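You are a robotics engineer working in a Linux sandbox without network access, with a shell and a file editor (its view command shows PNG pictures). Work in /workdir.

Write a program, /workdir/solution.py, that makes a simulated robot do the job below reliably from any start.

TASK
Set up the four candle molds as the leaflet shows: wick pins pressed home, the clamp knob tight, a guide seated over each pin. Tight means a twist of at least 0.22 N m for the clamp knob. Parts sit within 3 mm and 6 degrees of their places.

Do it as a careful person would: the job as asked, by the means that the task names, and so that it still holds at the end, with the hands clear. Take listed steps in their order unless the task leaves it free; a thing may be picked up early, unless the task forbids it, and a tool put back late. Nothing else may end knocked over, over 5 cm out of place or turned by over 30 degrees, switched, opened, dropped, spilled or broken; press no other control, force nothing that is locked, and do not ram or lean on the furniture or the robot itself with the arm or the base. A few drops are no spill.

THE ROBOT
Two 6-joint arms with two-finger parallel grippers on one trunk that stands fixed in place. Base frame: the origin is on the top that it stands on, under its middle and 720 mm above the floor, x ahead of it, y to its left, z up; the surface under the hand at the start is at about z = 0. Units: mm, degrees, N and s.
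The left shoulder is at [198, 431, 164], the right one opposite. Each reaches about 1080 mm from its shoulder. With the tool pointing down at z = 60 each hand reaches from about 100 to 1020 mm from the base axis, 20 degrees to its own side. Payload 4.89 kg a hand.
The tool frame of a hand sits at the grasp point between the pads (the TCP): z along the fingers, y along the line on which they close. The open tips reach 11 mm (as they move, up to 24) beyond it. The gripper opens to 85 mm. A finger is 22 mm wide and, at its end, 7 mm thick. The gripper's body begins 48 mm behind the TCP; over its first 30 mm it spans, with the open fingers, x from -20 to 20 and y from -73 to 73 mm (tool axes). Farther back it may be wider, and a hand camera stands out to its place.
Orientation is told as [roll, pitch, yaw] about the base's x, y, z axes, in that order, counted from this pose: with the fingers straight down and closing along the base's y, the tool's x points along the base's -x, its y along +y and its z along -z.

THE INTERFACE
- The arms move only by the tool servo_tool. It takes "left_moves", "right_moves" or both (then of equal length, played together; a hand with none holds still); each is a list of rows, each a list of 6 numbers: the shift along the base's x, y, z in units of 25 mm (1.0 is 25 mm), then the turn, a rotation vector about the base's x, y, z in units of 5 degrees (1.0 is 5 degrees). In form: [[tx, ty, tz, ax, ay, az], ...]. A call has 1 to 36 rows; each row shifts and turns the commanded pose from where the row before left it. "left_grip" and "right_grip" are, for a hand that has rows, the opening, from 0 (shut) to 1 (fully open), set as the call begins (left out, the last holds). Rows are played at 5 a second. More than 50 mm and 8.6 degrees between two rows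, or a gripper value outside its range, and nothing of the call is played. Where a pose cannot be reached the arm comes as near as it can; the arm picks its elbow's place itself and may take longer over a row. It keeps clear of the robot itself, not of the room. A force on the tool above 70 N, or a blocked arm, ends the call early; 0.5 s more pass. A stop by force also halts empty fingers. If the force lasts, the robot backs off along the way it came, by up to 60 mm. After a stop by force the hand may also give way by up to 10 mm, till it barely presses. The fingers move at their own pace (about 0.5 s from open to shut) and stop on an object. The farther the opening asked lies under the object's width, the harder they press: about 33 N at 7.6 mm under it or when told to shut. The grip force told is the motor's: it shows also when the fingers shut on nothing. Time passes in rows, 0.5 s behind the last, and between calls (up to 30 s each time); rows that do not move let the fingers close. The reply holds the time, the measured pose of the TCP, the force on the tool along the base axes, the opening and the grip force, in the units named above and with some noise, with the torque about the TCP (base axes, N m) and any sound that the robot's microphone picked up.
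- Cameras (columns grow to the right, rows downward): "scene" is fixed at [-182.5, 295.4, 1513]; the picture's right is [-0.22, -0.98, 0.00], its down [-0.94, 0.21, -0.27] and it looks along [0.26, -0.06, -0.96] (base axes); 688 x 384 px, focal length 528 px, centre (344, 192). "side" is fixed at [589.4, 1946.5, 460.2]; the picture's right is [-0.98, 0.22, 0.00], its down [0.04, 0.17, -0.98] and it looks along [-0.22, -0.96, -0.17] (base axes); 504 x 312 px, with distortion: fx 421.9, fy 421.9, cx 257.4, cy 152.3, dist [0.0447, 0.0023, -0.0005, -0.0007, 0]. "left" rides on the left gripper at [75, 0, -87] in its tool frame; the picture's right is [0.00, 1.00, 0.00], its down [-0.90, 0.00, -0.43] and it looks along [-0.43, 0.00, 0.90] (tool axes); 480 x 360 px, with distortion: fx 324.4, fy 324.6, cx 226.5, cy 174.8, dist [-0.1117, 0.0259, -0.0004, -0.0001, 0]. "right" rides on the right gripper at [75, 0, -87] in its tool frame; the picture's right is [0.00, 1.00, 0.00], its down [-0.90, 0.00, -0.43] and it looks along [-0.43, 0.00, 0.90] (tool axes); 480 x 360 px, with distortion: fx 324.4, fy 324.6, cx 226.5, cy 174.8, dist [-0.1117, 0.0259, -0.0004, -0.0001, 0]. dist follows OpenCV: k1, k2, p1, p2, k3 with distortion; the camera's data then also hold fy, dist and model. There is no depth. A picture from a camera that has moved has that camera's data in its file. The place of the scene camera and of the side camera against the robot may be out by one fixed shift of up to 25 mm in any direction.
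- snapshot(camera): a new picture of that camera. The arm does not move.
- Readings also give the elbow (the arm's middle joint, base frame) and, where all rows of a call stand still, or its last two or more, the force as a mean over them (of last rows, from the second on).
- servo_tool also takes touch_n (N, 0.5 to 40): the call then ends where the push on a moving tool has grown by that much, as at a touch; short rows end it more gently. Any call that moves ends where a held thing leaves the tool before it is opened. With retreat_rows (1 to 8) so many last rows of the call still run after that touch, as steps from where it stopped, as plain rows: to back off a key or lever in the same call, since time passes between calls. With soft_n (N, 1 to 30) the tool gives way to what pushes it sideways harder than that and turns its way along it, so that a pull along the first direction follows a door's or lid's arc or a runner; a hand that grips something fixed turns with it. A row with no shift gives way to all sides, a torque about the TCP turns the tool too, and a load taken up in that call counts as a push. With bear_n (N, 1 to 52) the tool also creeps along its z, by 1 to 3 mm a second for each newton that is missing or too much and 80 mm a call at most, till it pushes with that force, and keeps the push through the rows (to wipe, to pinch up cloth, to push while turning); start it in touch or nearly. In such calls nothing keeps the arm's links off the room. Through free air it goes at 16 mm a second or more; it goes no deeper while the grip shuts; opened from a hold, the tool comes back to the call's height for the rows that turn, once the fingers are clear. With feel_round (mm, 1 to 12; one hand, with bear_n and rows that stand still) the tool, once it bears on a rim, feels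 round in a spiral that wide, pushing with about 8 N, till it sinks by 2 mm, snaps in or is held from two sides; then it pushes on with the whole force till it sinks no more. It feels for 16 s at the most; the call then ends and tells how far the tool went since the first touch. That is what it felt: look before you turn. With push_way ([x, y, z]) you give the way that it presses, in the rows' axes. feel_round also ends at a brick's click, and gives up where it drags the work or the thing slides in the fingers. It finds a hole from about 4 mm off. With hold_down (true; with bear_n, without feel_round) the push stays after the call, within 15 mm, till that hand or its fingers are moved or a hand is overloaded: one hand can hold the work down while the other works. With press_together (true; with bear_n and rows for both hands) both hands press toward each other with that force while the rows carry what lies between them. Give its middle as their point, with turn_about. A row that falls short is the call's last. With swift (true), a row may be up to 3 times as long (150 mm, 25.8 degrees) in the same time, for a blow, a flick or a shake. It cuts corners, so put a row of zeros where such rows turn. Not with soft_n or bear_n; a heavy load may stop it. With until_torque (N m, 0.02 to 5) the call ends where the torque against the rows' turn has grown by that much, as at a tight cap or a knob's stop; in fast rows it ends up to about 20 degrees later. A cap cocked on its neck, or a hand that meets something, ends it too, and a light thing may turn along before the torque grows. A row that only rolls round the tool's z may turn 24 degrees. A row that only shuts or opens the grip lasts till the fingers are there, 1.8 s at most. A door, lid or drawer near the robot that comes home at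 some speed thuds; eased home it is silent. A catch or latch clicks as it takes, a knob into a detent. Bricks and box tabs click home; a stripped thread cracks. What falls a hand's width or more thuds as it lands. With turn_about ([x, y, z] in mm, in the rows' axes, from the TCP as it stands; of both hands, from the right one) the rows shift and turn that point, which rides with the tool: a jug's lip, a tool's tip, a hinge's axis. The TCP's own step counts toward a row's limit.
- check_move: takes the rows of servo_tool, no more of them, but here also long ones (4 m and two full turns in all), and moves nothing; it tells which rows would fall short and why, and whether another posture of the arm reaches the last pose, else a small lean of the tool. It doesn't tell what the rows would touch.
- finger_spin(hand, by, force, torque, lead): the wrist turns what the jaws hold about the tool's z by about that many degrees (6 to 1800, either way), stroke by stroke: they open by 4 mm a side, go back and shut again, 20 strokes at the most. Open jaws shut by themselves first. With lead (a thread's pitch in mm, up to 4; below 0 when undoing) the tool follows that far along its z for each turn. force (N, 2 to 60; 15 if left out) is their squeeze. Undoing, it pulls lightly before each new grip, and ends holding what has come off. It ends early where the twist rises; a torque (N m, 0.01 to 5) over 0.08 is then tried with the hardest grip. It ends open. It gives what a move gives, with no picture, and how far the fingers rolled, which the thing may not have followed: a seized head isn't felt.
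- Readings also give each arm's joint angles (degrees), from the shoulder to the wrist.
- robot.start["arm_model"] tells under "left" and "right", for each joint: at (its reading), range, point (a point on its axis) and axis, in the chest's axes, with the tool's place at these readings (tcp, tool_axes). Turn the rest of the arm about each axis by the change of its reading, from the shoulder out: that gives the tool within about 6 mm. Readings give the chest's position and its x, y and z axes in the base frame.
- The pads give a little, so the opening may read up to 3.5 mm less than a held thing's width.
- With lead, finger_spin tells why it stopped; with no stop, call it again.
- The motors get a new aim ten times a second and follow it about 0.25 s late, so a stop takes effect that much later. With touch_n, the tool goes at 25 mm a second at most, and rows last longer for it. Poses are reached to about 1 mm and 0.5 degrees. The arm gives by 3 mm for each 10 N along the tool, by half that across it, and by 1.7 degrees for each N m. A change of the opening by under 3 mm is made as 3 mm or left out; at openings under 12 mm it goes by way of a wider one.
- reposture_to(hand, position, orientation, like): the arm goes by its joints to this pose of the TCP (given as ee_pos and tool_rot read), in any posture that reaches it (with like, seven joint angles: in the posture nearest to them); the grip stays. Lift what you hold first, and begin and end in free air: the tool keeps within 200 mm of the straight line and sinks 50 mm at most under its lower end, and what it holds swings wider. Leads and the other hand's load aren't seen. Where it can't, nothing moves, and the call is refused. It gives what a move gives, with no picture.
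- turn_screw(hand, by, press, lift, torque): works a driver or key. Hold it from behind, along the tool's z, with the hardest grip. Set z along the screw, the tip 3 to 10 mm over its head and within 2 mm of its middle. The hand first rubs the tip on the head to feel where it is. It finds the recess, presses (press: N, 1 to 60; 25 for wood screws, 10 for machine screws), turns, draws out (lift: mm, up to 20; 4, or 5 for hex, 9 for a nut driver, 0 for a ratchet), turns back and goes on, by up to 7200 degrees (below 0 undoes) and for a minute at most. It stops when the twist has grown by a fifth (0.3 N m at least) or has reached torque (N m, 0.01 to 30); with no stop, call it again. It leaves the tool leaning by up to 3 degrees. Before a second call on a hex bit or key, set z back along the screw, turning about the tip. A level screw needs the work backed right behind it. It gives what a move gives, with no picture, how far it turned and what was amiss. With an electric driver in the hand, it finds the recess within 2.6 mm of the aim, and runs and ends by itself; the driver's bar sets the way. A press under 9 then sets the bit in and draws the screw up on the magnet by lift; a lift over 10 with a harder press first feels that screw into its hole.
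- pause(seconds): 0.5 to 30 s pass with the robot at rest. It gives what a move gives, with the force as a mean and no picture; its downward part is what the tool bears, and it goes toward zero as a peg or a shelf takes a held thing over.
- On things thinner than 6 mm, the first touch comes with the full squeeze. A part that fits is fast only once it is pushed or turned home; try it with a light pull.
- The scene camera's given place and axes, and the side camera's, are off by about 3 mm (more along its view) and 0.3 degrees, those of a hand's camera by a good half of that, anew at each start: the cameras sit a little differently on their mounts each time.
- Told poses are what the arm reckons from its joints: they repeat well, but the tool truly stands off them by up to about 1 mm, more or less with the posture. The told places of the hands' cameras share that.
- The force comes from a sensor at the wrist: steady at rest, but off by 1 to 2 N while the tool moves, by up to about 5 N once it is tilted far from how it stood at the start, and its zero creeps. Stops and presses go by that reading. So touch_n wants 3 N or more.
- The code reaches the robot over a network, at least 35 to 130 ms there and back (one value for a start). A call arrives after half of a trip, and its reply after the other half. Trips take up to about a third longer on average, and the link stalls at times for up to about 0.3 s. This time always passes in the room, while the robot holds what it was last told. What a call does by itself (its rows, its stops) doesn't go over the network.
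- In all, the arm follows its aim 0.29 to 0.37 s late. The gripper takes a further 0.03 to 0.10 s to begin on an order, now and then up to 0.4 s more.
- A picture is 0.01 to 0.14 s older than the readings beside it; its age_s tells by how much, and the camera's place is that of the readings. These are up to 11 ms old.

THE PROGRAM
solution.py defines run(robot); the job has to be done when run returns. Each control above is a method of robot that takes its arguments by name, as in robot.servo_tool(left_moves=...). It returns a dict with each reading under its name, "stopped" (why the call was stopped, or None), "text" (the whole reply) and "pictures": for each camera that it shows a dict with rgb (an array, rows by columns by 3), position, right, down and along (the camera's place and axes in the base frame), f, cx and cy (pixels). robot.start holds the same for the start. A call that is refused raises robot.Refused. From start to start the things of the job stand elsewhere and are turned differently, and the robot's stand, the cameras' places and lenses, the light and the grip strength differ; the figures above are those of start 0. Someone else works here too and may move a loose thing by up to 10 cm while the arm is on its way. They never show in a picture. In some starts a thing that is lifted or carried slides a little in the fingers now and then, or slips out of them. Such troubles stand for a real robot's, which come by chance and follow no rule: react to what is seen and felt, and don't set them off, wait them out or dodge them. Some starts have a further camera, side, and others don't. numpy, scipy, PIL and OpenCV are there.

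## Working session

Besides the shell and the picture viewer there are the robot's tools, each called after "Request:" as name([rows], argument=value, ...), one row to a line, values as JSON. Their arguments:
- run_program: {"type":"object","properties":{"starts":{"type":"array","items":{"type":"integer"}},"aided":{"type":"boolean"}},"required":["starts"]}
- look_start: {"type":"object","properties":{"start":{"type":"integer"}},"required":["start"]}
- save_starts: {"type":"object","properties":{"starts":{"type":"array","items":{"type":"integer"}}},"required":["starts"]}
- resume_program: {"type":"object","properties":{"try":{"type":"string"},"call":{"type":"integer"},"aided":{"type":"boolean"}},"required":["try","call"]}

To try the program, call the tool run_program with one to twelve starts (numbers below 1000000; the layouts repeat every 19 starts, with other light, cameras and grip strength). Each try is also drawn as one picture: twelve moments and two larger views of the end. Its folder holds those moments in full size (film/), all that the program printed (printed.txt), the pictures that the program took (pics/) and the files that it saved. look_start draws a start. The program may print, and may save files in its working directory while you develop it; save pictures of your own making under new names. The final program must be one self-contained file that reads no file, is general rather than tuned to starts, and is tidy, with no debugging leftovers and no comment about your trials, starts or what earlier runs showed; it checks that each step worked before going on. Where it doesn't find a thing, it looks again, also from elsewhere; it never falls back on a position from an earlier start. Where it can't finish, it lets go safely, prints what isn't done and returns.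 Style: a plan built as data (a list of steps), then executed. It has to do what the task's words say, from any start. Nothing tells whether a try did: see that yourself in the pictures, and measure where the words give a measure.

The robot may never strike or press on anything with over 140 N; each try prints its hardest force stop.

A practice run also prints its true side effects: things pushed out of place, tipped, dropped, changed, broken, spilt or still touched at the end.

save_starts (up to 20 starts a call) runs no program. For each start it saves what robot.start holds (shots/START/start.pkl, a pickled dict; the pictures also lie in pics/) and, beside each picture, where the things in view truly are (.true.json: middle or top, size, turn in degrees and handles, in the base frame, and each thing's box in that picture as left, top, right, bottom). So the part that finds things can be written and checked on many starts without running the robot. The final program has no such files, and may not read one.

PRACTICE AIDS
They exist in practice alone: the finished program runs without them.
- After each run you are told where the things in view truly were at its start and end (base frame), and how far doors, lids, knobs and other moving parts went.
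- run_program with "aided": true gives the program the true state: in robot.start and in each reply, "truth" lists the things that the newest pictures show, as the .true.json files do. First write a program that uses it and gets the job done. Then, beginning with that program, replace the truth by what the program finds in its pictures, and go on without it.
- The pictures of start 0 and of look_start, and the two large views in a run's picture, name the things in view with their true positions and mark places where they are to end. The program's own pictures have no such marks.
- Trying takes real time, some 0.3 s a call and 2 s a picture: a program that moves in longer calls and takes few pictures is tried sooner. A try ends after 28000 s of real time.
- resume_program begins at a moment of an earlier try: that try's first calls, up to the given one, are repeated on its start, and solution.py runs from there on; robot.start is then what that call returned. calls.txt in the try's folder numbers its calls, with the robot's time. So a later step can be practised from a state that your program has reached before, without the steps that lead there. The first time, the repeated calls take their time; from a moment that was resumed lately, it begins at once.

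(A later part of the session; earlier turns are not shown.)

```bash
cd /workdir; cat src/00_geometry.py src/10_kinematics.py src/30_parts.py
```

```text
# ---------------------------------------------------------------------------
# Geometry. Poses are 4 x 4 matrices in mm; angles are in degrees.
# ---------------------------------------------------------------------------

UP = np.array([0.0, 0.0, 1.0])
TOOL_DOWN = np.diag([-1.0, 1.0, -1.0, 1.0])


def shift(x=0.0, y=0.0, z=0.0):
    pose = np.eye(4)
    pose[:3, 3] = x, y, z
    return pose


def turn(x=0.0, y=0.0, z=0.0):
    """The pose turned by the rotation vector (x, y, z)."""
    pose = np.eye(4)
    pose[:3, :3] = cv2.Rodrigues(np.radians([x, y, z], dtype=float))[0]
    return pose


def inverse(pose):
    return np.linalg.inv(pose)


def apply(pose, points):
    return np.asarray(points, float) @ pose[:3, :3].T + pose[:3, 3]


def place_of(pose):
    return pose[..., :3, 3]


def yaw_of(pose):
    return np.degrees(np.arctan2(pose[1, 0], pose[0, 0]))


def tilt_of(pose):
    return np.degrees(np.arccos(np.clip(pose[2, 2], -1.0, 1.0)))


def rotation_between(start, end):
    """The rotation vector, in base axes, that leads from one pose to another."""
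    return Rotation.from_matrix(end[:3, :3] @ start[:3, :3].T).as_rotvec(degrees=True)


def wrap(angle, period=360.0):
    return (angle + period / 2) % period - period / 2


def length(vector):
    return np.linalg.norm(vector, axis=-1)


def apart(first, second):
    """The level distance between two poses."""
    return float(length((place_of(first) - place_of(second))[:2]))


def aligned(pose, like, period):
    """The pose turned about its z by the multiple of a period, or by any angle if that is 0, that is most like another."""
    off = inverse(pose) @ like
    angle = np.degrees(np.arctan2(off[1, 0] - off[0, 1], off[0, 0] + off[1, 1]))
    return pose @ turn(z=angle - wrap(angle, period) if period else angle)


def misfit(pose, place, period):
    """How far a pose is from a place: across, along the place's z, in tilt and in the turn that shows."""
    off = inverse(place) @ aligned(pose, place, period)
    return np.array([length(off[:2, 3]), abs(off[2, 3]), tilt_of(off), abs(yaw_of(off))])


def tool_at(x, y, z, yaw=0.0, lean=0.0):
    """A tool pose; lean swings the tool about the line on which the fingers close."""
    return shift(x, y, z) @ turn(z=yaw) @ turn(y=lean) @ TOOL_DOWN


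def straight(start, end):
    """A leg: the function that gives the poses at shares of the way, here of the straight one."""
    offset, rotation = place_of(end) - place_of(start), rotation_between(start, end)

    def leg(shares):
        poses = np.tile(np.eye(4), (len(shares), 1, 1))
        poses[:, :3, :3] = Rotation.from_rotvec(np.outer(shares, rotation), degrees=True).as_matrix() @ start[:3, :3]
        poses[:, :3, 3] = place_of(start) + np.outer(shares, offset)
        return poses
    return leg


def along(leg, step, swing, eased=False):
    """Poses on a leg, both ends included, no more than step and swing apart."""
    probe = leg(np.linspace(0.0, 1.0, 13))
    cosines = (np.einsum("nij,nij->n", probe[1:, :3, :3], probe[:-1, :3, :3]) - 1) / 2
    effort = 12 * max(length(np.diff(place_of(probe), axis=0)).max() / step,
                      np.degrees(np.arccos(np.clip(cosines.min(), -1, 1))) / swing)
    shares = np.linspace(0.0, 1.0, max(1, int(np.ceil(effort * (1.5 if eased else 1.0)))) + 1)
    return leg(shares * shares * (3 - 2 * shares) if eased else shares)


def circle(radius, z, x=0.0, y=0.0, corners=40):
    angle = np.arange(corners) * 2 * np.pi / corners
    return np.c_[x + radius * np.cos(angle), y + radius * np.sin(angle), np.full(corners, float(z))]


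def drum(radius, low, high, top_radius=None, x=0.0, y=0.0):
    return np.r_[circle(radius, low, x, y), circle(top_radius or radius, high, x, y)]


def brick(xs, ys, zs):
    return np.array([(x, y, z) for z in zs for x in xs for y in ys], float)


def beads(start, end, radius, count):
    """A row of spheres (x, y, z, radius)."""
    return np.c_[np.linspace(start, end, count), np.full(count, float(radius))]


@dataclass
class Block:
    """An obstacle: a box around its pose's origin, widened in its own x and y by a radius."""
    pose: np.ndarray
    half: tuple
    radius: float = 0.0

    @property
    def corners(self):
        return apply(self.pose, brick((-1, 1), (-1, 1), (-1, 1)) * np.add(self.half, (self.radius, self.radius, 0)))


def block(pose, xs, ys, zs, radius=0.0):
    spans = np.array([xs, ys, zs], float)
    return Block(pose @ shift(*spans.mean(1)), tuple((spans[:, 1] - spans[:, 0]) / 2), radius)


def post(pose, radius, low, high):
    return block(pose, (0, 0), (0, 0), (low, high), radius)


def gap_to_blocks(spheres, blocks, horizon=60.0):
    """The least distance between spheres (..., 4) and blocks, up to the horizon."""
    spheres = spheres.reshape(-1, 4)
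    least = horizon
    for item in blocks:
        extent = np.abs(item.pose[:3, :3]) @ (np.array(item.half) + [item.radius, item.radius, 0.0])
        near = spheres[spheres[:, 2] - spheres[:, 3] < item.pose[2, 3] + extent[2] + least]
        near = near[(np.abs(near[:, :2] - item.pose[:2, 3]) - near[:, 3:] < extent[:2] + least).all(1)]
        if len(near):
            out = np.abs((near[:, :3] - item.pose[:3, 3]) @ item.pose[:3, :3]) - item.half
            side = length(np.maximum(out[:, :2], 0)) + np.minimum(out[:, :2].max(1), 0) - item.radius
            both = np.c_[side, out[:, 2]]
            gaps = length(np.maximum(both, 0)) + np.minimum(both.max(1), 0) - near[:, 3]
            least = min(least, gaps.min())
            if least < 0:
                break
    return least


def gap_between(first, second):
    """The least distance between two sets of spheres (poses, n, 4), pose by pose."""
    ones, others = first[..., :3], second[..., :3]
    squares = (ones ** 2).sum(-1)[:, :, None] + (others ** 2).sum(-1)[:, None] - 2 * ones @ others.swapaxes(1, 2)
    return ((np.sqrt(np.abs(squares)) - second[:, None, :, 3]).min(2) - first[..., 3]).min()


# ---------------------------------------------------------------------------
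# The arms. A posture is (heading, reach, height, pitch, roll, twist): the
# first joint, the wrist's place in the arm's plane, the tool's lean within
# and out of that plane, and the last joint. The left arm mirrors the right.
# ---------------------------------------------------------------------------

UPPER_ARM, FOREARM, WRIST_ASIDE, WRIST_AHEAD, WRIST_TO_TCP = 425.0, 392.0, 134.0, 100.0, 242.0
JOINT_RANGES = np.array([(-165, -90, 20, -60, -62, -171), (165, 107, 161, 265, 62, 171)])
FULL_OPENING = 85.0


def tip_depth(opening):
    """How far the finger tips reach beyond the TCP at this opening."""
    return float(np.sqrt(57.0 ** 2 - (opening / 2 - 5.0) ** 2)) - 32.5


def hand_spheres(opening):
    """Spheres in the tool frame that cover the fingers, the gripper's body and its camera."""
    tip, inner = tip_depth(opening), opening / 2
    rows = [beads((0, 0, -128), (0, 0, -100), 41, 2), beads((0, -24, -70), (0, 24, -70), 25, 3),
            beads((82, 0, -103), (82, 0, -103), 27, 1), beads((45, 0, -128), (62, 0, -118), 15, 2)]
    for side in (-1, 1):
        for out, back, radius, count in ((3.5, 3.5, 4, 4), (5, 12, 5, 3), (7, 22, 7.5, 2), (9, 34, 9, 2),
                                         (11, 46, 12, 2), (22, 52, 10, 2)):
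            edge = (11 if back < 40 else 17) - radius + 0.5
            y = side * (inner + out)
            rows.append(beads((-edge, y, tip - back), (edge, y, tip - back), radius, count))
        knuckle = side * (44 + 0.18 * opening)
        rows.append(beads((-7, knuckle, -62), (7, knuckle, -62), 16, 2))
        rows.append(beads((-5, knuckle * 0.9, -84), (5, knuckle * 0.9, -84), 17, 2))
    return np.vstack(rows)


def carried(poses, spheres):
    """Spheres given in the tool frame, at each of the tool poses."""
    centres = np.einsum("nij,kj->nki", poses[:, :3, :3], spheres[:, :3]) + poses[:, None, :3, 3]
    return np.concatenate([centres, np.broadcast_to(spheres[:, 3:], centres.shape[:2] + (1,))], 2)


class Kinematics:
    def __init__(self, shoulder):
        self.shoulder = np.array(shoulder, float)
        self.mirror = np.array([1.0, -np.sign(shoulder[1]), 1.0])

    def postures(self, poses):
        """The postures for tool poses; NaN where the wrist is too near the first axis."""
        poses = np.reshape(poses, (-1, 4, 4))
        tool_x, tool_z = poses[:, :3, 0] * self.mirror, poses[:, :3, 2] * self.mirror
        wrist = (place_of(poses) - self.shoulder) * self.mirror - WRIST_TO_TCP * tool_z
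        square = (wrist[:, :2] ** 2).sum(1) - WRIST_ASIDE ** 2
        reach = np.sqrt(np.where(square > 0, square, np.nan))
        heading = np.arctan2(wrist[:, 1], wrist[:, 0]) - np.arctan2(WRIST_ASIDE, reach)
        ahead, aside = self._plane(heading)
        link = np.cross(tool_z, aside)
        link /= length(link)[:, None]
        pitch = np.arctan2(-link[:, 2], (link * ahead).sum(1))
        roll = -np.arcsin(np.clip((tool_z * aside).sum(1), -1, 1))
        twist = np.arctan2((tool_x * np.cross(link, tool_z)).sum(1), -(tool_x * link).sum(1))
        return np.c_[wrap(np.degrees(heading)), reach, wrist[:, 2], np.degrees(np.c_[pitch, roll, twist])]

    @staticmethod
    def _plane(heading):
        cos, sin = np.cos(heading), np.sin(heading)
        return np.c_[cos, sin, 0 * cos], np.c_[-sin, cos, 0 * cos]

    def _frames(self, postures):
        heading, pitch, roll, twist = np.radians(postures[:, [0, 3, 4, 5]]).T[:, :, None]
        ahead, aside = self._plane(heading[:, 0])
        link = np.cos(pitch) * ahead - np.sin(pitch) * UP
        tool_z = -np.cos(roll) * (np.sin(pitch) * ahead + np.cos(pitch) * UP) - np.sin(roll) * aside
        tool_x = -np.cos(twist) * link + np.sin(twist) * np.cross(link, tool_z)
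        wrist = postures[:, 1:2] * ahead + postures[:, 2:3] * UP + WRIST_ASIDE * aside
        return ahead, aside, link, tool_x, tool_z, wrist

    def poses(self, postures):
        _, _, _, tool_x, tool_z, wrist = self._frames(np.reshape(postures, (-1, 6)))
        poses = np.tile(np.eye(4), (len(wrist), 1, 1))
        poses[:, :3, 0], poses[:, :3, 2] = tool_x * self.mirror, tool_z * self.mirror
        poses[:, :3, 1] = np.cross(poses[:, :3, 2], poses[:, :3, 0])
        poses[:, :3, 3] = (wrist + WRIST_TO_TCP * tool_z) * self.mirror + self.shoulder
        return poses

    def links(self, postures, checked=True):
        """Spheres (postures, n, 4) on the column, upper arm, forearm and wrist; None beyond the joints."""
        postures = np.reshape(postures, (-1, 6))
        if not np.isfinite(postures).all():
            return None
        ahead, aside, link, _, tool_z, wrist = self._frames(postures)
        end = wrist - WRIST_AHEAD * link - WRIST_ASIDE * aside
        out, high = (end * ahead).sum(1), end[:, 2]
        bend = np.arccos(np.clip((out ** 2 + high ** 2 - UPPER_ARM ** 2 - FOREARM ** 2)
                                 / (2 * UPPER_ARM * FOREARM), -1, 1))
        lift = np.arctan2(out, high) - np.arctan2(FOREARM * np.sin(bend), UPPER_ARM + FOREARM * np.cos(bend))
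        joints = np.c_[postures[:, 0], np.degrees(np.c_[lift, bend, lift + bend]), postures[:, 4:]]
        joints[:, 3] -= postures[:, 3]
        if checked and ((joints < JOINT_RANGES[0]) | (joints > JOINT_RANGES[1])).any():
            return None
        elbow = UPPER_ARM * (np.sin(lift)[:, None] * ahead + np.cos(lift)[:, None] * UP)
        zero = 0 * elbow

        def rod(start, stop, radius, count):
            centres = np.linspace(start, stop, count, axis=1) * self.mirror + self.shoulder
            return np.concatenate([centres, np.full(centres.shape[:2] + (1,), float(radius))], 2)

        return {
            "column": rod(zero - 130 * UP, zero + 15 * UP, 62, 5),
            "upper arm": np.concatenate([rod(75 * aside, 156 * aside, 62, 3),
                                         rod(138 * aside, elbow + 138 * aside, 51, 11)[:, 1:-1],
                                         rod(elbow + 15 * aside, elbow + 145 * aside, 62, 4)], 1),
            "forearm": rod(elbow + 7 * aside, end + 7 * aside, 42, 11)[:, 1:],
            "wrist": np.concatenate([rod(end - 15 * aside, end + 100 * aside, 42, 4),
                                     rod(wrist - 115 * link, wrist - 35 * link, 42, 3),
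                                     rod(wrist - 15 * tool_z, wrist + 75 * tool_z, 42, 3)], 1)}


# ---------------------------------------------------------------------------
# The parts. Each one's frame lies in the middle of its underside.
# ---------------------------------------------------------------------------

POCKETS = [(42.0, 42.0), (-42.0, 42.0), (-42.0, -42.0), (42.0, -42.0)]
RACK_SLOTS = [shift(x, 0, 5) for x in (-60.0, -20.0, 20.0, 60.0)]
PIN_LENGTH, STUD_TOP = 115.0, 124.0
PIN_AXIS = np.outer(np.linspace(0, PIN_LENGTH, 60), UP)
END_OVER_END = shift(z=PIN_LENGTH) @ turn(x=180)


def lobe(index):
    angle = np.radians(np.linspace(-14, 14, 7))
    radius = 17.15 + 1.45 * np.cos(6 * angle)
    line = np.r_[np.c_[radius * np.cos(angle), radius * np.sin(angle)], [(0.0, 0.0)]]
    return apply(turn(z=60 * index), np.r_[np.c_[line, np.full(8, 13.0)], np.c_[line, np.full(8, 26.0)]])


BASE = Shape([Solid(brick((-85, 85), (-85, 85), (17.9, 18)), "slate"), Solid(brick((-85, 85), (-85, 85), (0, 17.9))),
              Solid(drum(4.5, 18, STUD_TOP))])
OPEN_POCKETS = [Shape([], [Rim(27.6, (x, y, 18), "dark")]) for x, y in POCKETS]
SEAL = Shape([Solid(drum(27, 0, 14), "red"), Solid(drum(21.3, 14, 23, 19.8), "red")])
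FALLEN_SEAL = SEAL + Shape([], [Rim(19.8, (0, 0, 23.01), "either"), Rim(3.0, (0, 0, 23.01), "dark")])
TUBE = Shape([Solid(drum(24, 0, 74.9)), Solid(drum(27, 60, 65), "either")], [Rim(21.8, (0, 0, 75), "dark")])
FALLEN_TUBE = Shape([Solid(drum(24, 0.1, 74.9), "shaded"), Solid(drum(27, 60, 65), "shaded")],
                    [Rim(21.8, (0, 0, z), "dark") for z in (0, 75)])
PLATE = Shape([Solid(brick((-75, 75), (-75, 75), (0, 5)), "dark"), Solid(drum(13, 5, 23))],
              [rim for x, y in POCKETS for rim in bore(25, x, y, 0.01, 5, "light")])
KNOB = Shape([Solid(lobe(index), "green") for index in range(6)]
             + [Solid(drum(15.9, 13, 26), "green"), Solid(drum(11, 0, 13), "green")])
GUIDE = Shape([Solid(brick((-28, 28), (-6, 6), (7.5, 19)), "yellow"), Solid(drum(8, 7.5, 19), "yellow")],
              [Rim(2.3, (0, 0, 19.1), "dark")])
FALLEN_GUIDE = GUIDE + Shape([Solid(brick((x - 3, x + 3), (-6, 6), (0, 7.5)), "yellow") for x in (-18, 18)])
RACK = Shape([Solid(brick((-80, 80), (-25, 25), (0, 5)), "wood"), Solid(brick((-80, 80), (-15, 15), (5, 35)), "wood")])
PIN = Shape([Solid(drum(2, 0, PIN_LENGTH), "either")])


def finger_bodies(opening):
    """Convex bodies in the tool frame that cover the fingers as the hand's camera sees them."""
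    tip, inner, knuckle = tip_depth(opening), opening / 2, 44 + 0.18 * opening
    pad = brick((-11, 11.5), (inner, inner + 8), (tip - 38, tip))
    heel = np.r_[brick((-11, 12), (inner + 4, inner + 11), (tip - 9,)),
                 brick((-14, 14.5), (inner, inner + 15), (tip - 38,))]
    links = np.r_[brick((-18, 19), (inner - 1, inner + 20), (tip - 38,)),
                  brick((-18, 19), (min(inner, 12) - 1, knuckle + 14), (-75,))]
    return [body * (1, side, 1) for body in (pad, heel, links) for side in (-1, 1)]


@dataclass(frozen=True)
class Hold:
    """A way to take a part: the pads close toward a point at a height on its axis, the tips a depth beyond it."""
    width: float
    squeeze: float          # the opening asked for
    height: float
    depth: float
    yaws: tuple             # of the tool, against the part
    leans: tuple = (0,)     # away from the part's top, to either side
    rolls: tuple = (0,)     # a quarter turn makes the fingers close along the part's axis
    swivels: bool = False   # whether the part would swing in the fingers unless it hangs upright

    def grasps(self):
        """The tool's poses in the part's frame."""
        leans, reach = sorted({*self.leans, *np.negative(self.leans)}), shift(z=self.depth - tip_depth(self.width))
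        return np.array([tool_at(0, 0, self.height, yaw, lean) @ turn(x=roll) @ reach
                         for lean, yaw, roll in itertools.product(leans, self.yaws, self.rolls)])

    @property
    def tips(self):
        """The corners of the closed finger tips in the tool frame."""
        return brick((-11, 11), (-self.width / 2 - 7, self.width / 2 + 7), (tip_depth(self.width),))


@dataclass(frozen=True)
class Mark:
    """A patch of a material that shows from above at a height: a rounded rectangle, perhaps with holes."""
    material: str
    height: float
    half: tuple
    radius: float = 0.0
    holes: tuple = ()       # (x, y, radius) each

    def zones(self, points):
        """Which of these level points lie on the patch, and which in a band around it."""
        out = np.abs(points) - self.half
        depth = length(np.maximum(out, 0)) + np.minimum(out.max(-1), 0) - self.radius
        inside = depth <= 0
        for x, y, radius in self.holes:
            inside &= length(points - (x, y)) > radius
        return inside, abs(depth - 6) < 3.5


@dataclass(frozen=True, eq=False)
class Rest:
    """A way in which a part lies on the table, and the marks by which it then shows."""
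    marks: tuple
    period: float = 0.0     # the turn about the vertical after which it looks the same; 0 if it is round
    lookalikes: tuple = ()  # turns about the vertical that only a fit of the shape tells apart
    attitude: np.ndarray = field(default_factory=lambda: np.eye(4))


@dataclass(frozen=True, eq=False)
class Kind:
    name: str
    count: int
    material: str
    shapes: tuple           # its edges when it stands upright, and then those for any other pose
    boxes: tuple            # the room it takes: (xs, ys, zs, radius) each
    rests: tuple            # the first is the upright one
    holds: tuple = ()       # the first is the one for fitting it
    on_side: float = 90.0   # the tilt at which it is let go on its side; less for one that would roll over

    @property
    def period(self):
        return self.rests[0].period

    @property
    def shape(self):
        return self.shapes[-1]

    def shape_at(self, pose):
        return self.shapes[0 if tilt_of(pose) < 15 else -1]

    def middle(self, pose):
        return apply(pose, self.shape.middle)

    def resting(self, up):
        """Its pose on a level spot when this direction of its own points up."""
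        pose = np.eye(4)
        pose[:3, :3] = Rotation.align_vectors([UP], [up])[0].as_matrix()
        return shift(*-self.middle(pose)[:2], -(self.shape.corners @ up).min()) @ pose

    def blocks(self, pose):
        return [block(pose, *box) for box in self.boxes]

    def spheres(self, pose):
        """Small spheres that fill it, at this pose."""
        points = []
        for xs, ys, zs, radius in self.boxes:
            spans = np.array([xs, ys, zs], float) + np.outer((radius, radius, 0), (-1, 1))
            grid = brick(*(np.linspace(low, high, 2 + int((high - low) / 20)) for low, high in spans))
            if radius:
                grid[:, :2] *= np.minimum(1, radius / np.maximum(length(grid[:, :2]), 1e-6))[:, None]
            points.append(grid)
        points = apply(pose, np.vstack(points))
        return np.c_[points, np.zeros(len(points))]


def round_box(radius, low, high):
    return (0, 0), (0, 0), (low, high), radius


def square_box(x, y, low, high):
    return (-x, x), (-y, y), (low, high), 0


ANY_YAW, BOSS_FLATS = tuple(range(0, 360, 15)), tuple(np.arange(0, 360, 22.5))
KNOB_FLATS, KNOB_LOBES = tuple(range(0, 360, 60)), tuple(range(30, 360, 60))
FROM_ABOVE, FROM_ASIDE, FROM_BELOW = (0, 15, 30, 45, 55, 65, 72), (45, 55, 65, 75, 90, 105), (120, 135, 150, 165, 180)
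ENDWISE = (ANY_YAW, (0,), (-90, 90))
POCKET_HOLES = tuple((x, y, 27) for x, y in POCKETS)

base = Kind("mold base", 1, "slate", (BASE,), (square_box(85, 85, 0, 18), round_box(4.5, 18, STUD_TOP)),
            (Rest((Mark("slate", 18, (84, 84), 0, POCKET_HOLES),), 90),))
rack = Kind("pin rack", 1, "wood", (RACK,), (square_box(80, 25, 0, 5), square_box(80, 15, 5, 35)),
            (Rest((Mark("wood", 20, (80, 22)),), 180),))
seal = Kind("rubber seal", 4, "red", (SEAL, FALLEN_SEAL), (round_box(27, 0, 14), round_box(21.3, 14, 23)),
            (Rest((Mark("red", 14, (0, 0), 26),)),),
            (Hold(53, 43, 14, 6, ANY_YAW), Hold(53, 43, 12, 6, ANY_YAW, FROM_ABOVE),
             Hold(53, 43, 8, 6, ANY_YAW, FROM_ASIDE[3:] + (110, 125) + FROM_BELOW[1:]), Hold(23, 13, 11.5, 0, *ENDWISE)),
            on_side=56.0)
pin = Kind("wick pin", 4, "wire", (PIN,), (round_box(2, 0, PIN_LENGTH),), (Rest(()),),
           (Hold(4, 0, 69, 24.4, ANY_YAW),
            *(Hold(4, 0, height, 4, ANY_YAW, (30, *FROM_ASIDE, 115, 125, 135, 150)) for height in (57.5, 82, 33))))
tube = Kind("mold tube", 4, "tubing", (TUBE, FALLEN_TUBE), (round_box(24, 0, 75), round_box(27, 60, 65)),
            (Rest((Mark("hollow", 75, (0, 0), 20), Mark("metal", 71, (0, 0), 27, ((0, 0, 21),)))),
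             Rest((Mark("metal", 30, (36, 23)),), 360, (180,), shift(-37.5, 0, 24) @ turn(y=87.2))),
            (Hold(54, 42, 62.5, 12, ANY_YAW, swivels=True), Hold(54, 42, 62.5, 12, ANY_YAW, FROM_ABOVE, swivels=True),
             Hold(48, 36, 33, 10, ANY_YAW, FROM_ASIDE + FROM_BELOW[:3]), Hold(48, 36, 12, 12, ANY_YAW, FROM_BELOW[3:]),
             Hold(75, 63, 37.5, -8, *ENDWISE)))
plate = Kind("clamp plate", 1, "black", (PLATE,), (square_box(75, 75, 0, 5), round_box(13, 5, 23)),
             (Rest((Mark("black", 5, (74, 74), 0, POCKET_HOLES),), 90),),
             (Hold(24, 0, 15, 7.5, BOSS_FLATS), Hold(24, 0, 21, 5, BOSS_FLATS, FROM_ABOVE[1:4])))
knob = Kind("clamp knob", 1, "green", (KNOB,), (round_box(18.6, 13, 26), round_box(11, 0, 13)),
            (Rest((Mark("green", 21, (0, 0), 17),), 60, (20, -20)),),
            (Hold(34, 20, 20, 10, KNOB_FLATS), Hold(34, 20, 20, 8, KNOB_FLATS, FROM_ABOVE),
             Hold(37, 22, 20, 8, KNOB_LOBES, FROM_ABOVE + FROM_ASIDE + FROM_BELOW), Hold(26, 14, 13, 4, *ENDWISE)))
guide = Kind("pin guide", 4, "yellow", (GUIDE, FALLEN_GUIDE), (square_box(28, 8, 0, 19),),
             (Rest((Mark("yellow", 14, (27, 6.5)),), 180),),
             (Hold(56, 46, 13, 7, (90, 270)), Hold(56, 46, 14, 6, (90, 270), FROM_ABOVE + FROM_ASIDE + FROM_BELOW),
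              Hold(16, 5, 14, 7, (0, 180), FROM_ABOVE + FROM_BELOW[3:]), Hold(11.5, 0, 13.25, 5, (0, 180), *ENDWISE[1:])))
KINDS = (base, rack, plate, seal, tube, knob, guide, pin)


@dataclass(eq=False)
class Thing:
    kind: Kind
    state: str = "lost"         # lost, loose, held or fitted
    carrier: "Thing" = None     # the thing that it sits in and moves with
    relative: np.ndarray = None
    site: int = None            # the pocket that it is fitted in or over
    fast: bool = False          # whether it is pressed or screwed home

    @property
    def pose(self):
        """Where it is or, if it is lost, where it was last; None if it was never seen."""
        return self.relative if self.carrier is None else self.carrier.pose @ self.relative

    @property
    def shape(self):
        return self.kind.shape_at(self.pose)

    @property
    def middle(self):
        return self.kind.middle(self.pose)

    def put(self, state, pose, carrier=None, site=None):
        self.state, self.carrier, self.site = state, carrier, site
        self.relative = pose if carrier is None else inverse(carrier.pose) @ pose
```

```bash
cd /workdir; cat src/40_arms.py src/50_finding.py src/55_locating.py
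```

```text
# ---------------------------------------------------------------------------
# Moving one arm, and finding ways for it that keep clear of everything.
# ---------------------------------------------------------------------------

MAST = [post(np.eye(4), 48, 0, 60), block(np.eye(4), (-90, 65), (-25, 25), (70, 108)),
        block(shift(z=100) @ turn(y=-15), (-36, 36), (-36, 36), (0, 1000))]
CRUISE_FLOOR = 160.0        # a travelling hand and its load clear the pins, even if the load slides
LOW_FLOORS = 40.0, 58.0, 98.0
HUBS = (560, 420), (430, 520), (650, 520), (340, 460)   # reaches and heights of the wrist for detours
SLIDE = 12.0                # a travelling load needs so much more room under it than beside it
SELF_GAP = 41.0             # the arm keeps this far from its own column and upper arm
ELBOW_GAP = 20.0            # and its elbow this far from the mast


class Trouble(Exception):
    """A step did not go as it should."""


class NoWay(Trouble):
    """An arm can't get to a pose."""


def short_row(reply):
    """The number of the first row that a reply says is out of reach; 0 if there is none."""
    found = re.search(r"\(row (\d+):", reply["text"])
    return int(found[1]) if found else 0


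class Arm:
    def __init__(self, robot, name):
        self.robot, self.name = robot, name
        first_axis = robot.start["arm_model"][name]["point"][0]
        self.kinematics = Kinematics(np.add(first_axis, robot.start["chest position"]))
        self.snapped = False        # whether something was heard to snap home since it last took a thing
        self.note(robot.start)
        self.aim = self.pose
        self.barred = []            # postures that the robot has said it can't take
        self.tint = None            # of the table, as its camera shows it
        self.mount = np.eye(4)      # the correction of its camera's told place
        self.calibrated = False
        self.held = None            # the thing in its fingers
        self.hold = None            # the way in which it has taken that thing
        self.grip = np.eye(4)       # that thing's pose in the tool frame
        self.source = None          # the tool's pose at which it took it
        self.attitude = np.eye(4)   # the pose on a level spot in which it can put that thing down

    def note(self, reply):
        def reading(key):
            return np.array(reply[f"{self.name}_{key}"], float)
        self.pose = shift(*reading("ee_pos"))
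        self.pose[:3, :3] = Rotation.from_euler("xyz", reading("tool_rot"), degrees=True).as_matrix()
        self.pose = self.pose @ TOOL_DOWN
        self.opening = float(reading("grip_width"))
        self.force = reading("mean force" if f"{self.name}_mean force" in reply else "ft_force")
        self.snapped |= any(line.startswith("heard") and "snap" in line for line in reply["text"].splitlines())
        self.reply = reply

    def play(self, poses, opening=None, **options):
        """Sends the hand through the poses; returns why it was stopped, or None."""
        poses = list(poses)
        if opening is not None:
            options[f"{self.name}_grip"] = float(np.clip(opening / FULL_OPENING, 0.0, 1.0))
        for first in range(0, len(poses), 36):
            stretch = [self.aim] + poses[first:first + 36]
            rows = [np.r_[(place_of(end) - place_of(start)) / 25, rotation_between(start, end) / 5].round(5).tolist()
                    for start, end in zip(stretch, stretch[1:])]
            moves = {f"{self.name}_moves": rows}
            if len(rows) > 5 and "bear_n" not in options:
                self.check_reach(self.robot.check_move(**moves), stretch)
            self.note(self.robot.servo_tool(**moves, **options))
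            self.aim = self.pose if self.reply["stopped"] or short_row(self.reply) else stretch[-1]
            if self.reply["stopped"]: log("   stop", self.name, self.reply["stopped"][:90], self.opening, desc(self.pose @ TOOL_DOWN), self.force, self.reply["clock"])  #dev
            if "hear" in self.reply["text"] or "sound" in self.reply["text"]: log("   SOUND", [l for l in self.reply["text"].splitlines() if "hear" in l or "sound" in l], self.reply["clock"])  #dev
            self.check_load()
            self.check_reach(self.reply, stretch)
            if self.reply["stopped"]:
                return self.reply["stopped"]
        return None

    def check_reach(self, reply, poses):
        if row := short_row(reply):
            log("   SHORT", self.name, "stopped" in reply and "clock" in reply, [l for l in reply["text"].splitlines() if "(row" in l], self.kinematics.postures(poses[row]).round())  #dev
            self.barred.append(self.kinematics.postures(poses[row])[0])
            raise NoWay(f"the {self.name} arm can't go where it is sent")

    def check_load(self):
        """Notices a lost load; fingers that have closed to the opening asked for are empty."""
        if self.held and (self.opening < self.hold.squeeze + 1.0 or "left the tool" in (self.reply["stopped"] or "")):
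            thing, self.held = self.held, None
            thing.put("lost", self.pose @ self.grip)
            raise Trouble(f"the {thing.kind.name} has left the {self.name} hand")

    def feel_to(self, pose, force, step=5.0):
        """Goes straight toward a pose until the hand meets a force; returns whether it did."""
        return bool(self.play(along(straight(self.aim, pose), step, 4)[1:], touch_n=force))

    def settle(self, pose):
        """Takes out what the hand stands off a pose that it has been sent to, in free air."""
        for _ in range(3):
            off = place_of(pose) - place_of(self.pose)
            if length(off[:2]) < 0.6 and abs(off[2]) < 0.8 and length(rotation_between(self.pose, pose)) < 0.45:
                break
            self.aim = self.pose
            self.play([*along(straight(self.pose, pose), 10, 4)[1:], pose])
        self.aim = pose

    def stay(self, rows=2, opening=None, **options):
        return self.play([self.aim] * rows, opening, **options)

    def follow(self, legs, opening=None):
        """Runs along legs through free air, easing to a halt after each."""
        step, swing = (30.0, 6.0) if self.held else (42.0, 7.5)
        poses = []
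        for leg in legs:
            stretch = along(leg, step, swing, eased=True)
            poses += [*stretch[1:], stretch[-1]]
        stopped = self.play(poses + (poses[-1:] or [self.aim] * 3), opening)
        if stopped:
            raise Trouble(f"the {self.name} arm was stopped: {stopped}")

    def spheres(self, poses, opening, load=None):
        """Groups of spheres on the arm at tool poses; None if it can't take them all."""
        poses = np.reshape(poses, (-1, 4, 4))
        postures = self.kinematics.postures(poses)
        groups = self.kinematics.links(postures)
        if (groups is None or (np.abs(np.diff(postures[:, 5])) > 180).any()
                or any((np.abs(postures - other)[:, :3] < (2.5, 25, 25)).all(1).any() for other in self.barred)):
            return None
        groups["hand"] = carried(poses, hand_spheres(opening))
        groups["load"] = carried(poses, np.zeros((0, 4)) if load is None else load)
        return groups

    def body(self, pose):
        """All the spheres of the arm and its load at one pose."""
        postures = self.kinematics.postures(pose)
        parts = [*(self.kinematics.links(postures, checked=False)).values(),
                 carried(pose[None], hand_spheres(self.opening))]
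        return np.concatenate(parts + ([carried(pose[None], self.load())] if self.held else []), 1)

    def column(self):
        """The spheres of the part of it that never moves."""
        return beads(self.kinematics.shoulder - 130 * UP, self.kinematics.shoulder + 15 * UP, 62, 5)[None]

    def load(self):
        return self.held.kind.spheres(self.grip) if self.held else None


class ImaginedArm(Arm):
    """A copy of an arm that moves in thought only."""

    def __init__(self, arm):
        vars(self).update(vars(arm))

    def play(self, poses, opening=None, **options):
        self.pose = self.aim = list(poses)[-1]
        self.opening = self.opening if opening is None else opening


class Space:
    """What one arm has to keep clear of, with its fingers at an opening and a load in them."""

    def __init__(self, arm, blocks, other, opening, load):
        self.arm, self.blocks, self.other, self.opening, self.load = arm, blocks, other, opening, load

    def room(self, poses, near=False):
        """The room to spare at these poses. Near its work, the hand may come close and the load may touch."""
        groups = self.arm.spheres(poses, self.opening, self.load)
        if groups is None:
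            return -np.inf
        hand, load = groups["hand"], groups["load"]
        front = np.concatenate([hand, groups["wrist"]], 1)
        limbs = np.concatenate([groups["upper arm"], groups["forearm"], groups["wrist"]], 1)
        trunk = np.concatenate([groups["column"], groups["upper arm"]], 1)
        tests = [lambda: 10 * (hand[..., 2] - hand[..., 3]).min(),
                 lambda: gap_to_blocks(hand, self.blocks) - (2 if near else 14),
                 lambda: gap_to_blocks(limbs, self.blocks) - 8,
                 lambda: gap_to_blocks(np.concatenate([hand, limbs], 1), MAST) - 6,
                 lambda: gap_to_blocks(groups["upper arm"], MAST) - ELBOW_GAP,
                 lambda: gap_between(front, trunk) - SELF_GAP,
                 lambda: gap_between(groups["forearm"], groups["column"]) - SELF_GAP,
                 lambda: gap_between(np.concatenate([hand, load, limbs], 1), self.other) - SELF_GAP]
        if load.size:
            tests += [lambda: gap_between(load, trunk) - 8,
                      lambda: gap_to_blocks(load, MAST) if near else
                      gap_to_blocks(np.r_[load, load - (0, 0, SLIDE, 0)], MAST + self.blocks) - 16]
        least = np.inf
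        for test in tests:
            least = min(least, test())
            if least < 0:
                break
        return least

    def passable(self, leg, near=False):
        poses = along(leg, 10.0 if near else 16.0, 5.0)
        return all(self.room(poses[::stride], near) >= 0 for stride in ((6, 1) if len(poses) > 18 else (1,)))

    def swing(self, start, end):
        """The leg on which the arm's posture changes evenly."""
        first, last = self.arm.kinematics.postures(np.array([start, end]))
        return lambda shares: self.arm.kinematics.poses(first + np.outer(shares, last - first))

    def lowest(self, pose):
        """The height of the lowest point of the hand and its load."""
        groups = (carried(pose[None], spheres) for spheres in (hand_spheres(self.opening), self.load) if spheres is not None)
        return min((group[..., 2] - group[..., 3]).min() for group in groups)

    def exits(self, pose):
        """Ways from a pose up to cruising height, each as its corner poses."""
        outward = (place_of(pose) - self.arm.kinematics.shoulder) * (1, 1, 0)
        back = -pose[:3, 2] / max(-pose[2, 2], 0.3)
        for rise in CRUISE_FLOOR - self.lowest(pose) + np.array([0, 130, 250]):
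            if rise < 3:
                yield [pose]
                continue
            yield [pose, shift(z=rise) @ pose]
            if pose[2, 2] > -0.95:
                yield [pose, shift(z=rise) @ aligned(shift(*place_of(pose)) @ TOOL_DOWN, pose, 0)]
            for clear in (60, 100):
                if clear < rise:
                    middle, aside = shift(*clear * back) @ pose, 90 if length(outward) < 550 else -90
                    yield [pose, middle, shift(*outward * aside / length(outward) + (rise - clear) * UP) @ middle]

    def open_exits(self, pose, most=3):
        ways = (way for way in self.exits(pose)
                if self.room(way[-1], near=len(way) == 1) >= 0
                and all(self.passable(straight(a, b), near=True) for a, b in zip(way, way[1:])))
        return list(itertools.islice(ways, most))

    def hubs(self, pose, most=4):
        """Upright poses high over the table to which the arm can swing from this one."""
        heading, *_, twist = self.arm.kinematics.postures(pose)[0]
        hubs = self.arm.kinematics.poses(np.array([(heading + aside, reach, height, 0, 0, twist)
                                                   for aside in (0, -25, 25, -50, 50) for reach, height in HUBS]))
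        return list(itertools.islice((hub for hub in hubs if self.passable(self.swing(pose, hub))), most))

    def low_way(self, start, end):
        """Legs that keep a load close over the table, so that it would not fall far; None if none are clear."""
        across = np.cross(UP, place_of(end) - place_of(start)) / max(apart(start, end), 1.0)
        for floor in (floor for floor in LOW_FLOORS if floor > self.lowest(end) - 22):
            first, last = (shift(z=max(0.0, floor - self.lowest(pose))) @ pose for pose in (start, end))
            up, down = straight(start, first), straight(last, end)
            if not (self.passable(up, near=True) and self.passable(down, near=True)):
                continue
            middle = self.swing(first, last)(np.array([0.5]))[0]
            for vias in [[]] + [[shift(*aside * across) @ middle] for aside in (60, -60, 120, -120, 190, -190)]:
                swings = [self.swing(a, b) for a, b in zip([first, *vias], [*vias, last])]
                if all(self.room(via) >= 0 for via in vias) and all(map(self.passable, swings)):
                    return [up, *swings, down]
        return None

    def way(self, start, end):
        """Legs from one pose to another; None if no clear ones are found."""
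        if apart(start, end) < 40 and length(rotation_between(start, end)) < 20:
            if self.passable(straight(start, end), near=True):
                return [straight(start, end)]
        if self.arm.held and not isinstance(self.arm, ImaginedArm) and (legs := self.low_way(start, end)):
            return legs
        escapes = (way for way in self.exits(start) if self.room(way[-1]) >= 0)
        ends = self.open_exits(start) or list(itertools.islice(escapes, 1)), self.open_exits(end)
        for by_hubs in (False, True):
            outs, backs = ([(way, [hub]) for way in ways for hub in self.hubs(way[-1])][:6] if by_hubs
                           else [(way, []) for way in ways] for ways in ends)
            for first, last in sorted(itertools.product(range(len(outs)), range(len(backs))), key=sum):
                (out, out_hub), (back, back_hub) = outs[first], backs[last]
                stations = [out[-1], *out_hub, *back_hub, back[-1]]
                swings = [self.swing(a, b) for a, b in zip(stations, stations[1:])]
                if self.passable(swings[len(out_hub)]):
                    return ([straight(a, b) for a, b in zip(out, out[1:])] + swings
                            + [straight(a, b) for a, b in zip(back[::-1], back[-2::-1])])
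        return None
# ---------------------------------------------------------------------------
# Finding parts: the pictures are laid flat on the table and searched for each
# part's marks; where these show, the part's shape is fitted.
# ---------------------------------------------------------------------------

TABLE_FRONT, TABLE_BACK, TABLE_HALF = -60.0, 630.0, 700.0   # the part of the table that is searched
LEAST_REACH = 500.0                                         # to either side, the table reaches at least so far
PITCH = 2.5
LEAFLET_HALF, LEAFLET_LENGTH, LEAFLET_LEAN = 210.0, 303.0, 27.7
LEAFLET = Shape([Solid(brick((0, 1), (-LEAFLET_HALF, LEAFLET_HALF), (0, LEAFLET_LENGTH)), "paper")])


def evidence(views, material, points):
    """From 1 where the points show the material to -1 where they show another; 0 where they are hidden."""
    total, weights = np.zeros((2, *points.shape[:2]), np.float32)
    for view in views:
        steepness = np.maximum(view.eye[2] - points[..., 2], 0) / length(points - view.eye)
        weight = view.sees(points) * (steepness ** 10 + 0.002)
        total += weight * (2 * view.read(view.material(material), view.pixels(points)).clip(0, 1) - 1)
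        weights += weight
    return total / (weights + 1e-6)


def plane(pose, xs, ys):
    """A grid of points in a pose's own x and y."""
    return apply(pose, np.stack(np.meshgrid(xs, ys, [0.0], indexing="ij"), -1)[:, :, 0])


def marked_places(rest, views, region, level):
    """The places (score, pose) in a region at which the marks show, the plainest first."""
    xs, ys = (np.arange(low, high, PITCH) for low, high in region)
    maps = [evidence(views, mark.material, plane(shift(z=level + mark.height), xs, ys)) for mark in rest.marks]
    size = max(length(np.array(mark.half)) + mark.radius for mark in rest.marks)
    span = np.arange(-int(size / PITCH) - 4, int(size / PITCH) + 5) * PITCH
    yaws = np.arange(0, rest.period or 1, min(15, 400 / size))
    scores = np.zeros((len(yaws), len(xs), len(ys)), np.float32)
    for score, yaw in zip(scores, yaws):
        for mark, shown in zip(rest.marks, maps):
            inside, band = mark.zones(plane(turn(z=-yaw), span, span)[..., :2])
            for layer, kernel in ((shown, inside / inside.sum()), (np.maximum(shown, 0), band / -band.sum())):
                score += cv2.filter2D(layer, -1, kernel, borderType=cv2.BORDER_CONSTANT) / len(maps)
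    best, places = scores.max(0), []
    while best.max() >= 0.22 and len(places) < 25:
        i, j = np.unravel_index(best.argmax(), best.shape)
        place = shift(xs[i], ys[j], level) @ turn(z=yaws[scores[:, i, j].argmax()])
        if level or evidence(views, "table", circle(size + 12, 0, xs[i], ys[j])[None]).clip(0, 1).mean() > 0.25:
            places.append((float(best[i, j]), place))
        best[np.hypot(*np.meshgrid(xs - xs[i], ys - ys[j], indexing="ij")) < max(25, 0.9 * size)] = -1
    return places


def share_in_view(shape, pose, view):
    return view.sees(apply(pose, shape.corners)).mean()


def refit(kind, shape, pose, views, slack, turns=(0,)):
    """Fits a part's level place, and its turn about the vertical, to the picture that shows it best."""
    views = sorted(views, key=lambda view: -share_in_view(shape, pose, view) ** 4 / length(view.eye - place_of(pose)))
    pivot = shift(*kind.middle(pose))
    slacks = (slack, slack, 0, 0, 0, slack if kind.period or 3 < tilt_of(pose) < 177 else 0)
    fits = []
    for view in views[:3]:
        reach = max(3.0, slack * view.focal[0] / length(view.eye - place_of(pose)))
        fits += [fit_shape(shape, pivot @ turn(z=yaw) @ inverse(pivot) @ pose, [view], slacks,
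                           (reach, max(3.0, reach / 2), 3, 2, 2), pivot) for yaw in turns]
        if any(fit.merit > 0.7 for fit in fits):
            break
    return max(fits, key=lambda fit: fit.merit)


def sightings(kind, views, region, level=0.0):
    """The poses at which parts of a kind rest in a region, the surest first."""
    found = []
    for rest in kind.rests:
        for score, place in marked_places(rest, views, region, level) if rest.marks else ():
            pose = place @ rest.attitude
            fit = refit(kind, kind.shape_at(pose), pose, views, 5.0, (0, *rest.lookalikes))
            log("   sighting", kind.name, kind.rests.index(rest), round(score, 2), desc(place), round(fit.match, 2), round(fit.seen, 2), level=2)  #dev
            if fit.merit > 0.45 and score + fit.merit > 1.05:
                found.append((score + fit.merit, fit.pose))
    poses = []
    for _, pose in sorted(found, key=lambda entry: -entry[0]):
        if all(length(kind.middle(pose) - kind.middle(other)) > 30 for other in poses):
            poses.append(pose)
    return poses


def leaflet_pose(views):
    """Where the leaflet's lower edge stands, facing the robot at the back of the table; None if it isn't seen.

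    Also how many of that edge's ends the pictures show.
    """
    xs, ys = np.arange(400.0, 740.0, 4.0), np.arange(-700.0, 700.0, 4.0)
    paper, best, pose = evidence(views, "paper", plane(shift(z=3), xs, ys)), 0.45, None
    for yaw in range(-20, 21, 2):
        x, y, _ = np.moveaxis(plane(turn(z=-yaw), np.arange(-112, 113, 4), np.arange(-240, 241, 4)), 2, 0)
        sheet = (abs(x - 10) < 10) & (abs(y) < LEAFLET_HALF)
        around = (abs(x) < 20) & (abs(y) < LEAFLET_HALF + 24) & ~sheet
        scores = sum(cv2.filter2D(layer, -1, kernel, borderType=cv2.BORDER_CONSTANT)
                     for layer, kernel in ((paper, sheet / sheet.sum()), (paper.clip(0, 1), around / -around.sum())))
        if scores.max() > best:
            i, j = np.unravel_index(scores.argmax(), scores.shape)
            best, pose = scores.max(), shift(xs[i], ys[j]) @ turn(z=yaw) @ turn(y=LEAFLET_LEAN)
    if pose is None:
        return None, 0
    fit = fit_shape(LEAFLET, pose, views, (5, 10, 0, 0, 0, 2), (10, 6, 3, 3))
    corners = apply(fit.pose, brick((0,), (-LEAFLET_HALF, LEAFLET_HALF), (10,)))
    log("   leaflet", desc(pose), desc(fit.pose), round(best, 2), round(fit.match, 2))  #dev
    return fit.pose, np.count_nonzero(sum(view.sees(corners, 10) for view in views))


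def table_ends(view):
    """The y at which a picture shows long steps in brightness to either side, as the table's ends make them."""
    ys = np.arange(-950.0, 951.0, 3.0)
    points = plane(np.eye(4), np.arange(100.0, 620.0, 8.0), ys)
    light, seen = np.log(view.read(view.channel("light"), view.pixels(points)).clip(0.02)), view.sees(points)
    seen = seen[:, 4:] & seen[:, :-4]
    steps = (seen & (abs(light[:, 4:] - light[:, :-4]) > 0.28)).sum(0)
    return [y + 6 * np.sign(y) for y in ys[2:-2][steps > np.maximum(25, seen.sum(0) / 2)] if abs(y) > LEAST_REACH - 30]
# ---------------------------------------------------------------------------
# Locating a part that may lie in any way, from pictures taken all round it.
# ---------------------------------------------------------------------------

def strays(view, kind, plain):
    """From 1 where a picture shows the kind's material before a plain ground to -1 where it shows another.

    In front of anything else that is known, the material proves nothing.
    """
    shown = 2 * view.material(kind.material) - 1
    return np.where(plain, shown, np.minimum(shown, 0)) * (view.blind == 0)


def stray_places(view, image, kind):
    """Where the patches of an image of strays lie that are large enough for the kind."""
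    count, labels, boxes, _ = cv2.connectedComponentsWithStats((image > 0).astype(np.uint8))
    size = np.ptp(kind.shape.corners, axis=0).max()
    for label in range(1, count):
        if boxes[label, 4] >= 25:
            place = np.median(view.surface[labels == label], 0)
            if length(boxes[label, 2:4]) * length(place - view.eye) / view.focal[0] > 0.35 * size:
                yield place


def backing(views, images, points):
    """How well the pictures agree that these points belong to a stray part, from -1 to 1."""
    return np.mean([np.prod(view.sample(image, points), 0) for view, image in zip(views, images)], 0)


def filling(shape, count, random):
    """Points spread through a shape, most of them near its skin."""
    volumes = np.array([ConvexHull(solid.corners).volume for solid in shape.solids])
    points = []
    for index in random.choice(len(volumes), 2 * count, p=volumes / volumes.sum()):
        first, second = random.choice(shape.solids[index].corners, 2, replace=False)
        points.append(first + random.uniform(0.05, 0.95) * (second - first))
    bores = [rim for rim in shape.rims if rim.other_end is not None]
    return np.array([point for point in points
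                     if all(length((point - rim.centre)[:2]) > rim.radius for rim in bores)][:count])


def backed_poses(kind, views, images, place, most=14):
    """Different poses near a place in which a part would fill what the images show, the likeliest first."""
    random, span = np.random.default_rng(0), np.arange(-140.0, 141.0, 3.5)
    xs, ys, zs = np.meshgrid(span + place[0], span + place[1], np.arange(2.0, 140.0, 3.5))
    grid = np.stack([xs, ys, zs], -1).reshape(-1, 3)
    scores = backing(views, images, grid)
    if scores.max() < 0.3:
        return []
    points = PIN_AXIS if kind is pin else filling(kind.shape, 60, random)
    seeds, points = grid[scores > 0.6 * scores.max()], points - kind.shape.middle
    middles, others = seeds[random.integers(len(seeds), size=(2, 1200))]
    axes = others - middles + random.normal(0, 0.5, middles.shape)
    turns = Rotation.from_euler("ZYZ", np.c_[np.arctan2(axes[:, 1], axes[:, 0]), np.arccos(axes[:, 2] / length(axes)),
                                             random.uniform(0, 2 * np.pi, len(axes))]).as_matrix()
    scores = np.full(len(middles), -np.inf)
    for scale in (0.0, *np.geomspace(7.0, 0.7, 24)):
        moved = middles + random.normal(0, scale / 2, middles.shape)
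        turned = Rotation.from_rotvec(random.normal(0, scale / length(points).max(), middles.shape)).as_matrix() @ turns
        spread = points @ turned.swapaxes(1, 2) + moved[:, None]
        trial = np.where(spread[..., 2] < 0, -1.0, backing(views, images, spread)).mean(1)
        better = trial > scores
        middles[better], turns[better], scores[better] = moved[better], turned[better], trial[better]
        best = np.argsort(-scores)[:max(250, int(0.85 * len(scores)))]
        middles, turns, scores = middles[best], turns[best], scores[best]
    poses = np.tile(np.eye(4), (len(scores), 1, 1))
    poses[:, :3, :3], poses[:, :3, 3] = turns, middles - turns @ kind.shape.middle
    log("   backed", kind.name, len(seeds), scores[:3].round(2), level=2)  #dev
    different = []
    for pose in poses[scores > max(0.15, scores[0] - 0.35)]:
        if len(different) < most and all((misfit(pose, other, kind.period) > (8, 8, 18, 18)).any() for other in different):
            different.append(pose)
    return different


def fit_freely(kind, pose, views):
    """Fits a part's whole pose; for a round part, the turn about its axis stays."""
    for slack, reaches in ((6, (10, 6, 4)), (2, (3, 2, 2))):
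        fit = fit_shape(kind.shape, pose, views, (slack, slack, slack, 2 * slack, 2 * slack, 2 * slack * (kind.period > 0)),
                        reaches, pose @ shift(*kind.shape.middle))
        pose = fit.pose
    return fit


def pin_fit(fit, views, images):
    """A pin's fit slid to where its ends show, which edges hardly tell; None unless it clearly lies on a pin."""
    poses = [fit.pose @ shift(z=z) for z in range(-36, 37, 2)]
    scores = backing(views, images, np.array([apply(pose, PIN_AXIS) for pose in poses])).mean(1)
    return replace(fit, pose=poses[scores.argmax()]) if fit.match > 0.65 and scores.max() > 0.12 else None


def is_possible(kind, pose, others):
    """Whether a part can lie so among these things: borne by something, and not sunk into it."""
    if any(other.kind is kind and length(other.middle - kind.middle(pose)) < 12 for other in others):
        return False
    points = apply(pose, filling(kind.shape, 200, np.random.default_rng(0)))
    gap = gap_to_blocks(np.c_[points, np.zeros(len(points))],
                        [item for other in others for item in other.kind.blocks(other.pose)])
    lowest = apply(pose, kind.shape.corners)[:, 2].min()
    return lowest > -4 and gap > -12 and (lowest < 4 or gap < 7)


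def settled(kind, pose):
    """A fitted pose made exact where the part lies on the table; a round part gets its y level."""
    if kind is pin and apply(pose, PIN_AXIS)[:, 2].max() < 5:
        pose = shift(*pose[:2, 3], 2) @ turn(z=np.degrees(np.arctan2(pose[1, 2], pose[0, 2]))) @ turn(y=90)
    if not kind.period and 2.5 < tilt_of(pose) < 177.5:
        pose = pose @ turn(z=np.degrees(np.arctan2(pose[2, 1], pose[2, 0])))
    if tilt_of(pose) < 2.5 and abs(pose[2, 3]) < 3:
        return shift(*place_of(pose)[:2]) @ turn(z=yaw_of(pose))
    lowest = apply(pose, kind.shape.corners)[:, 2].min()
    return shift(z=-min(lowest, 0.0)) @ pose
```

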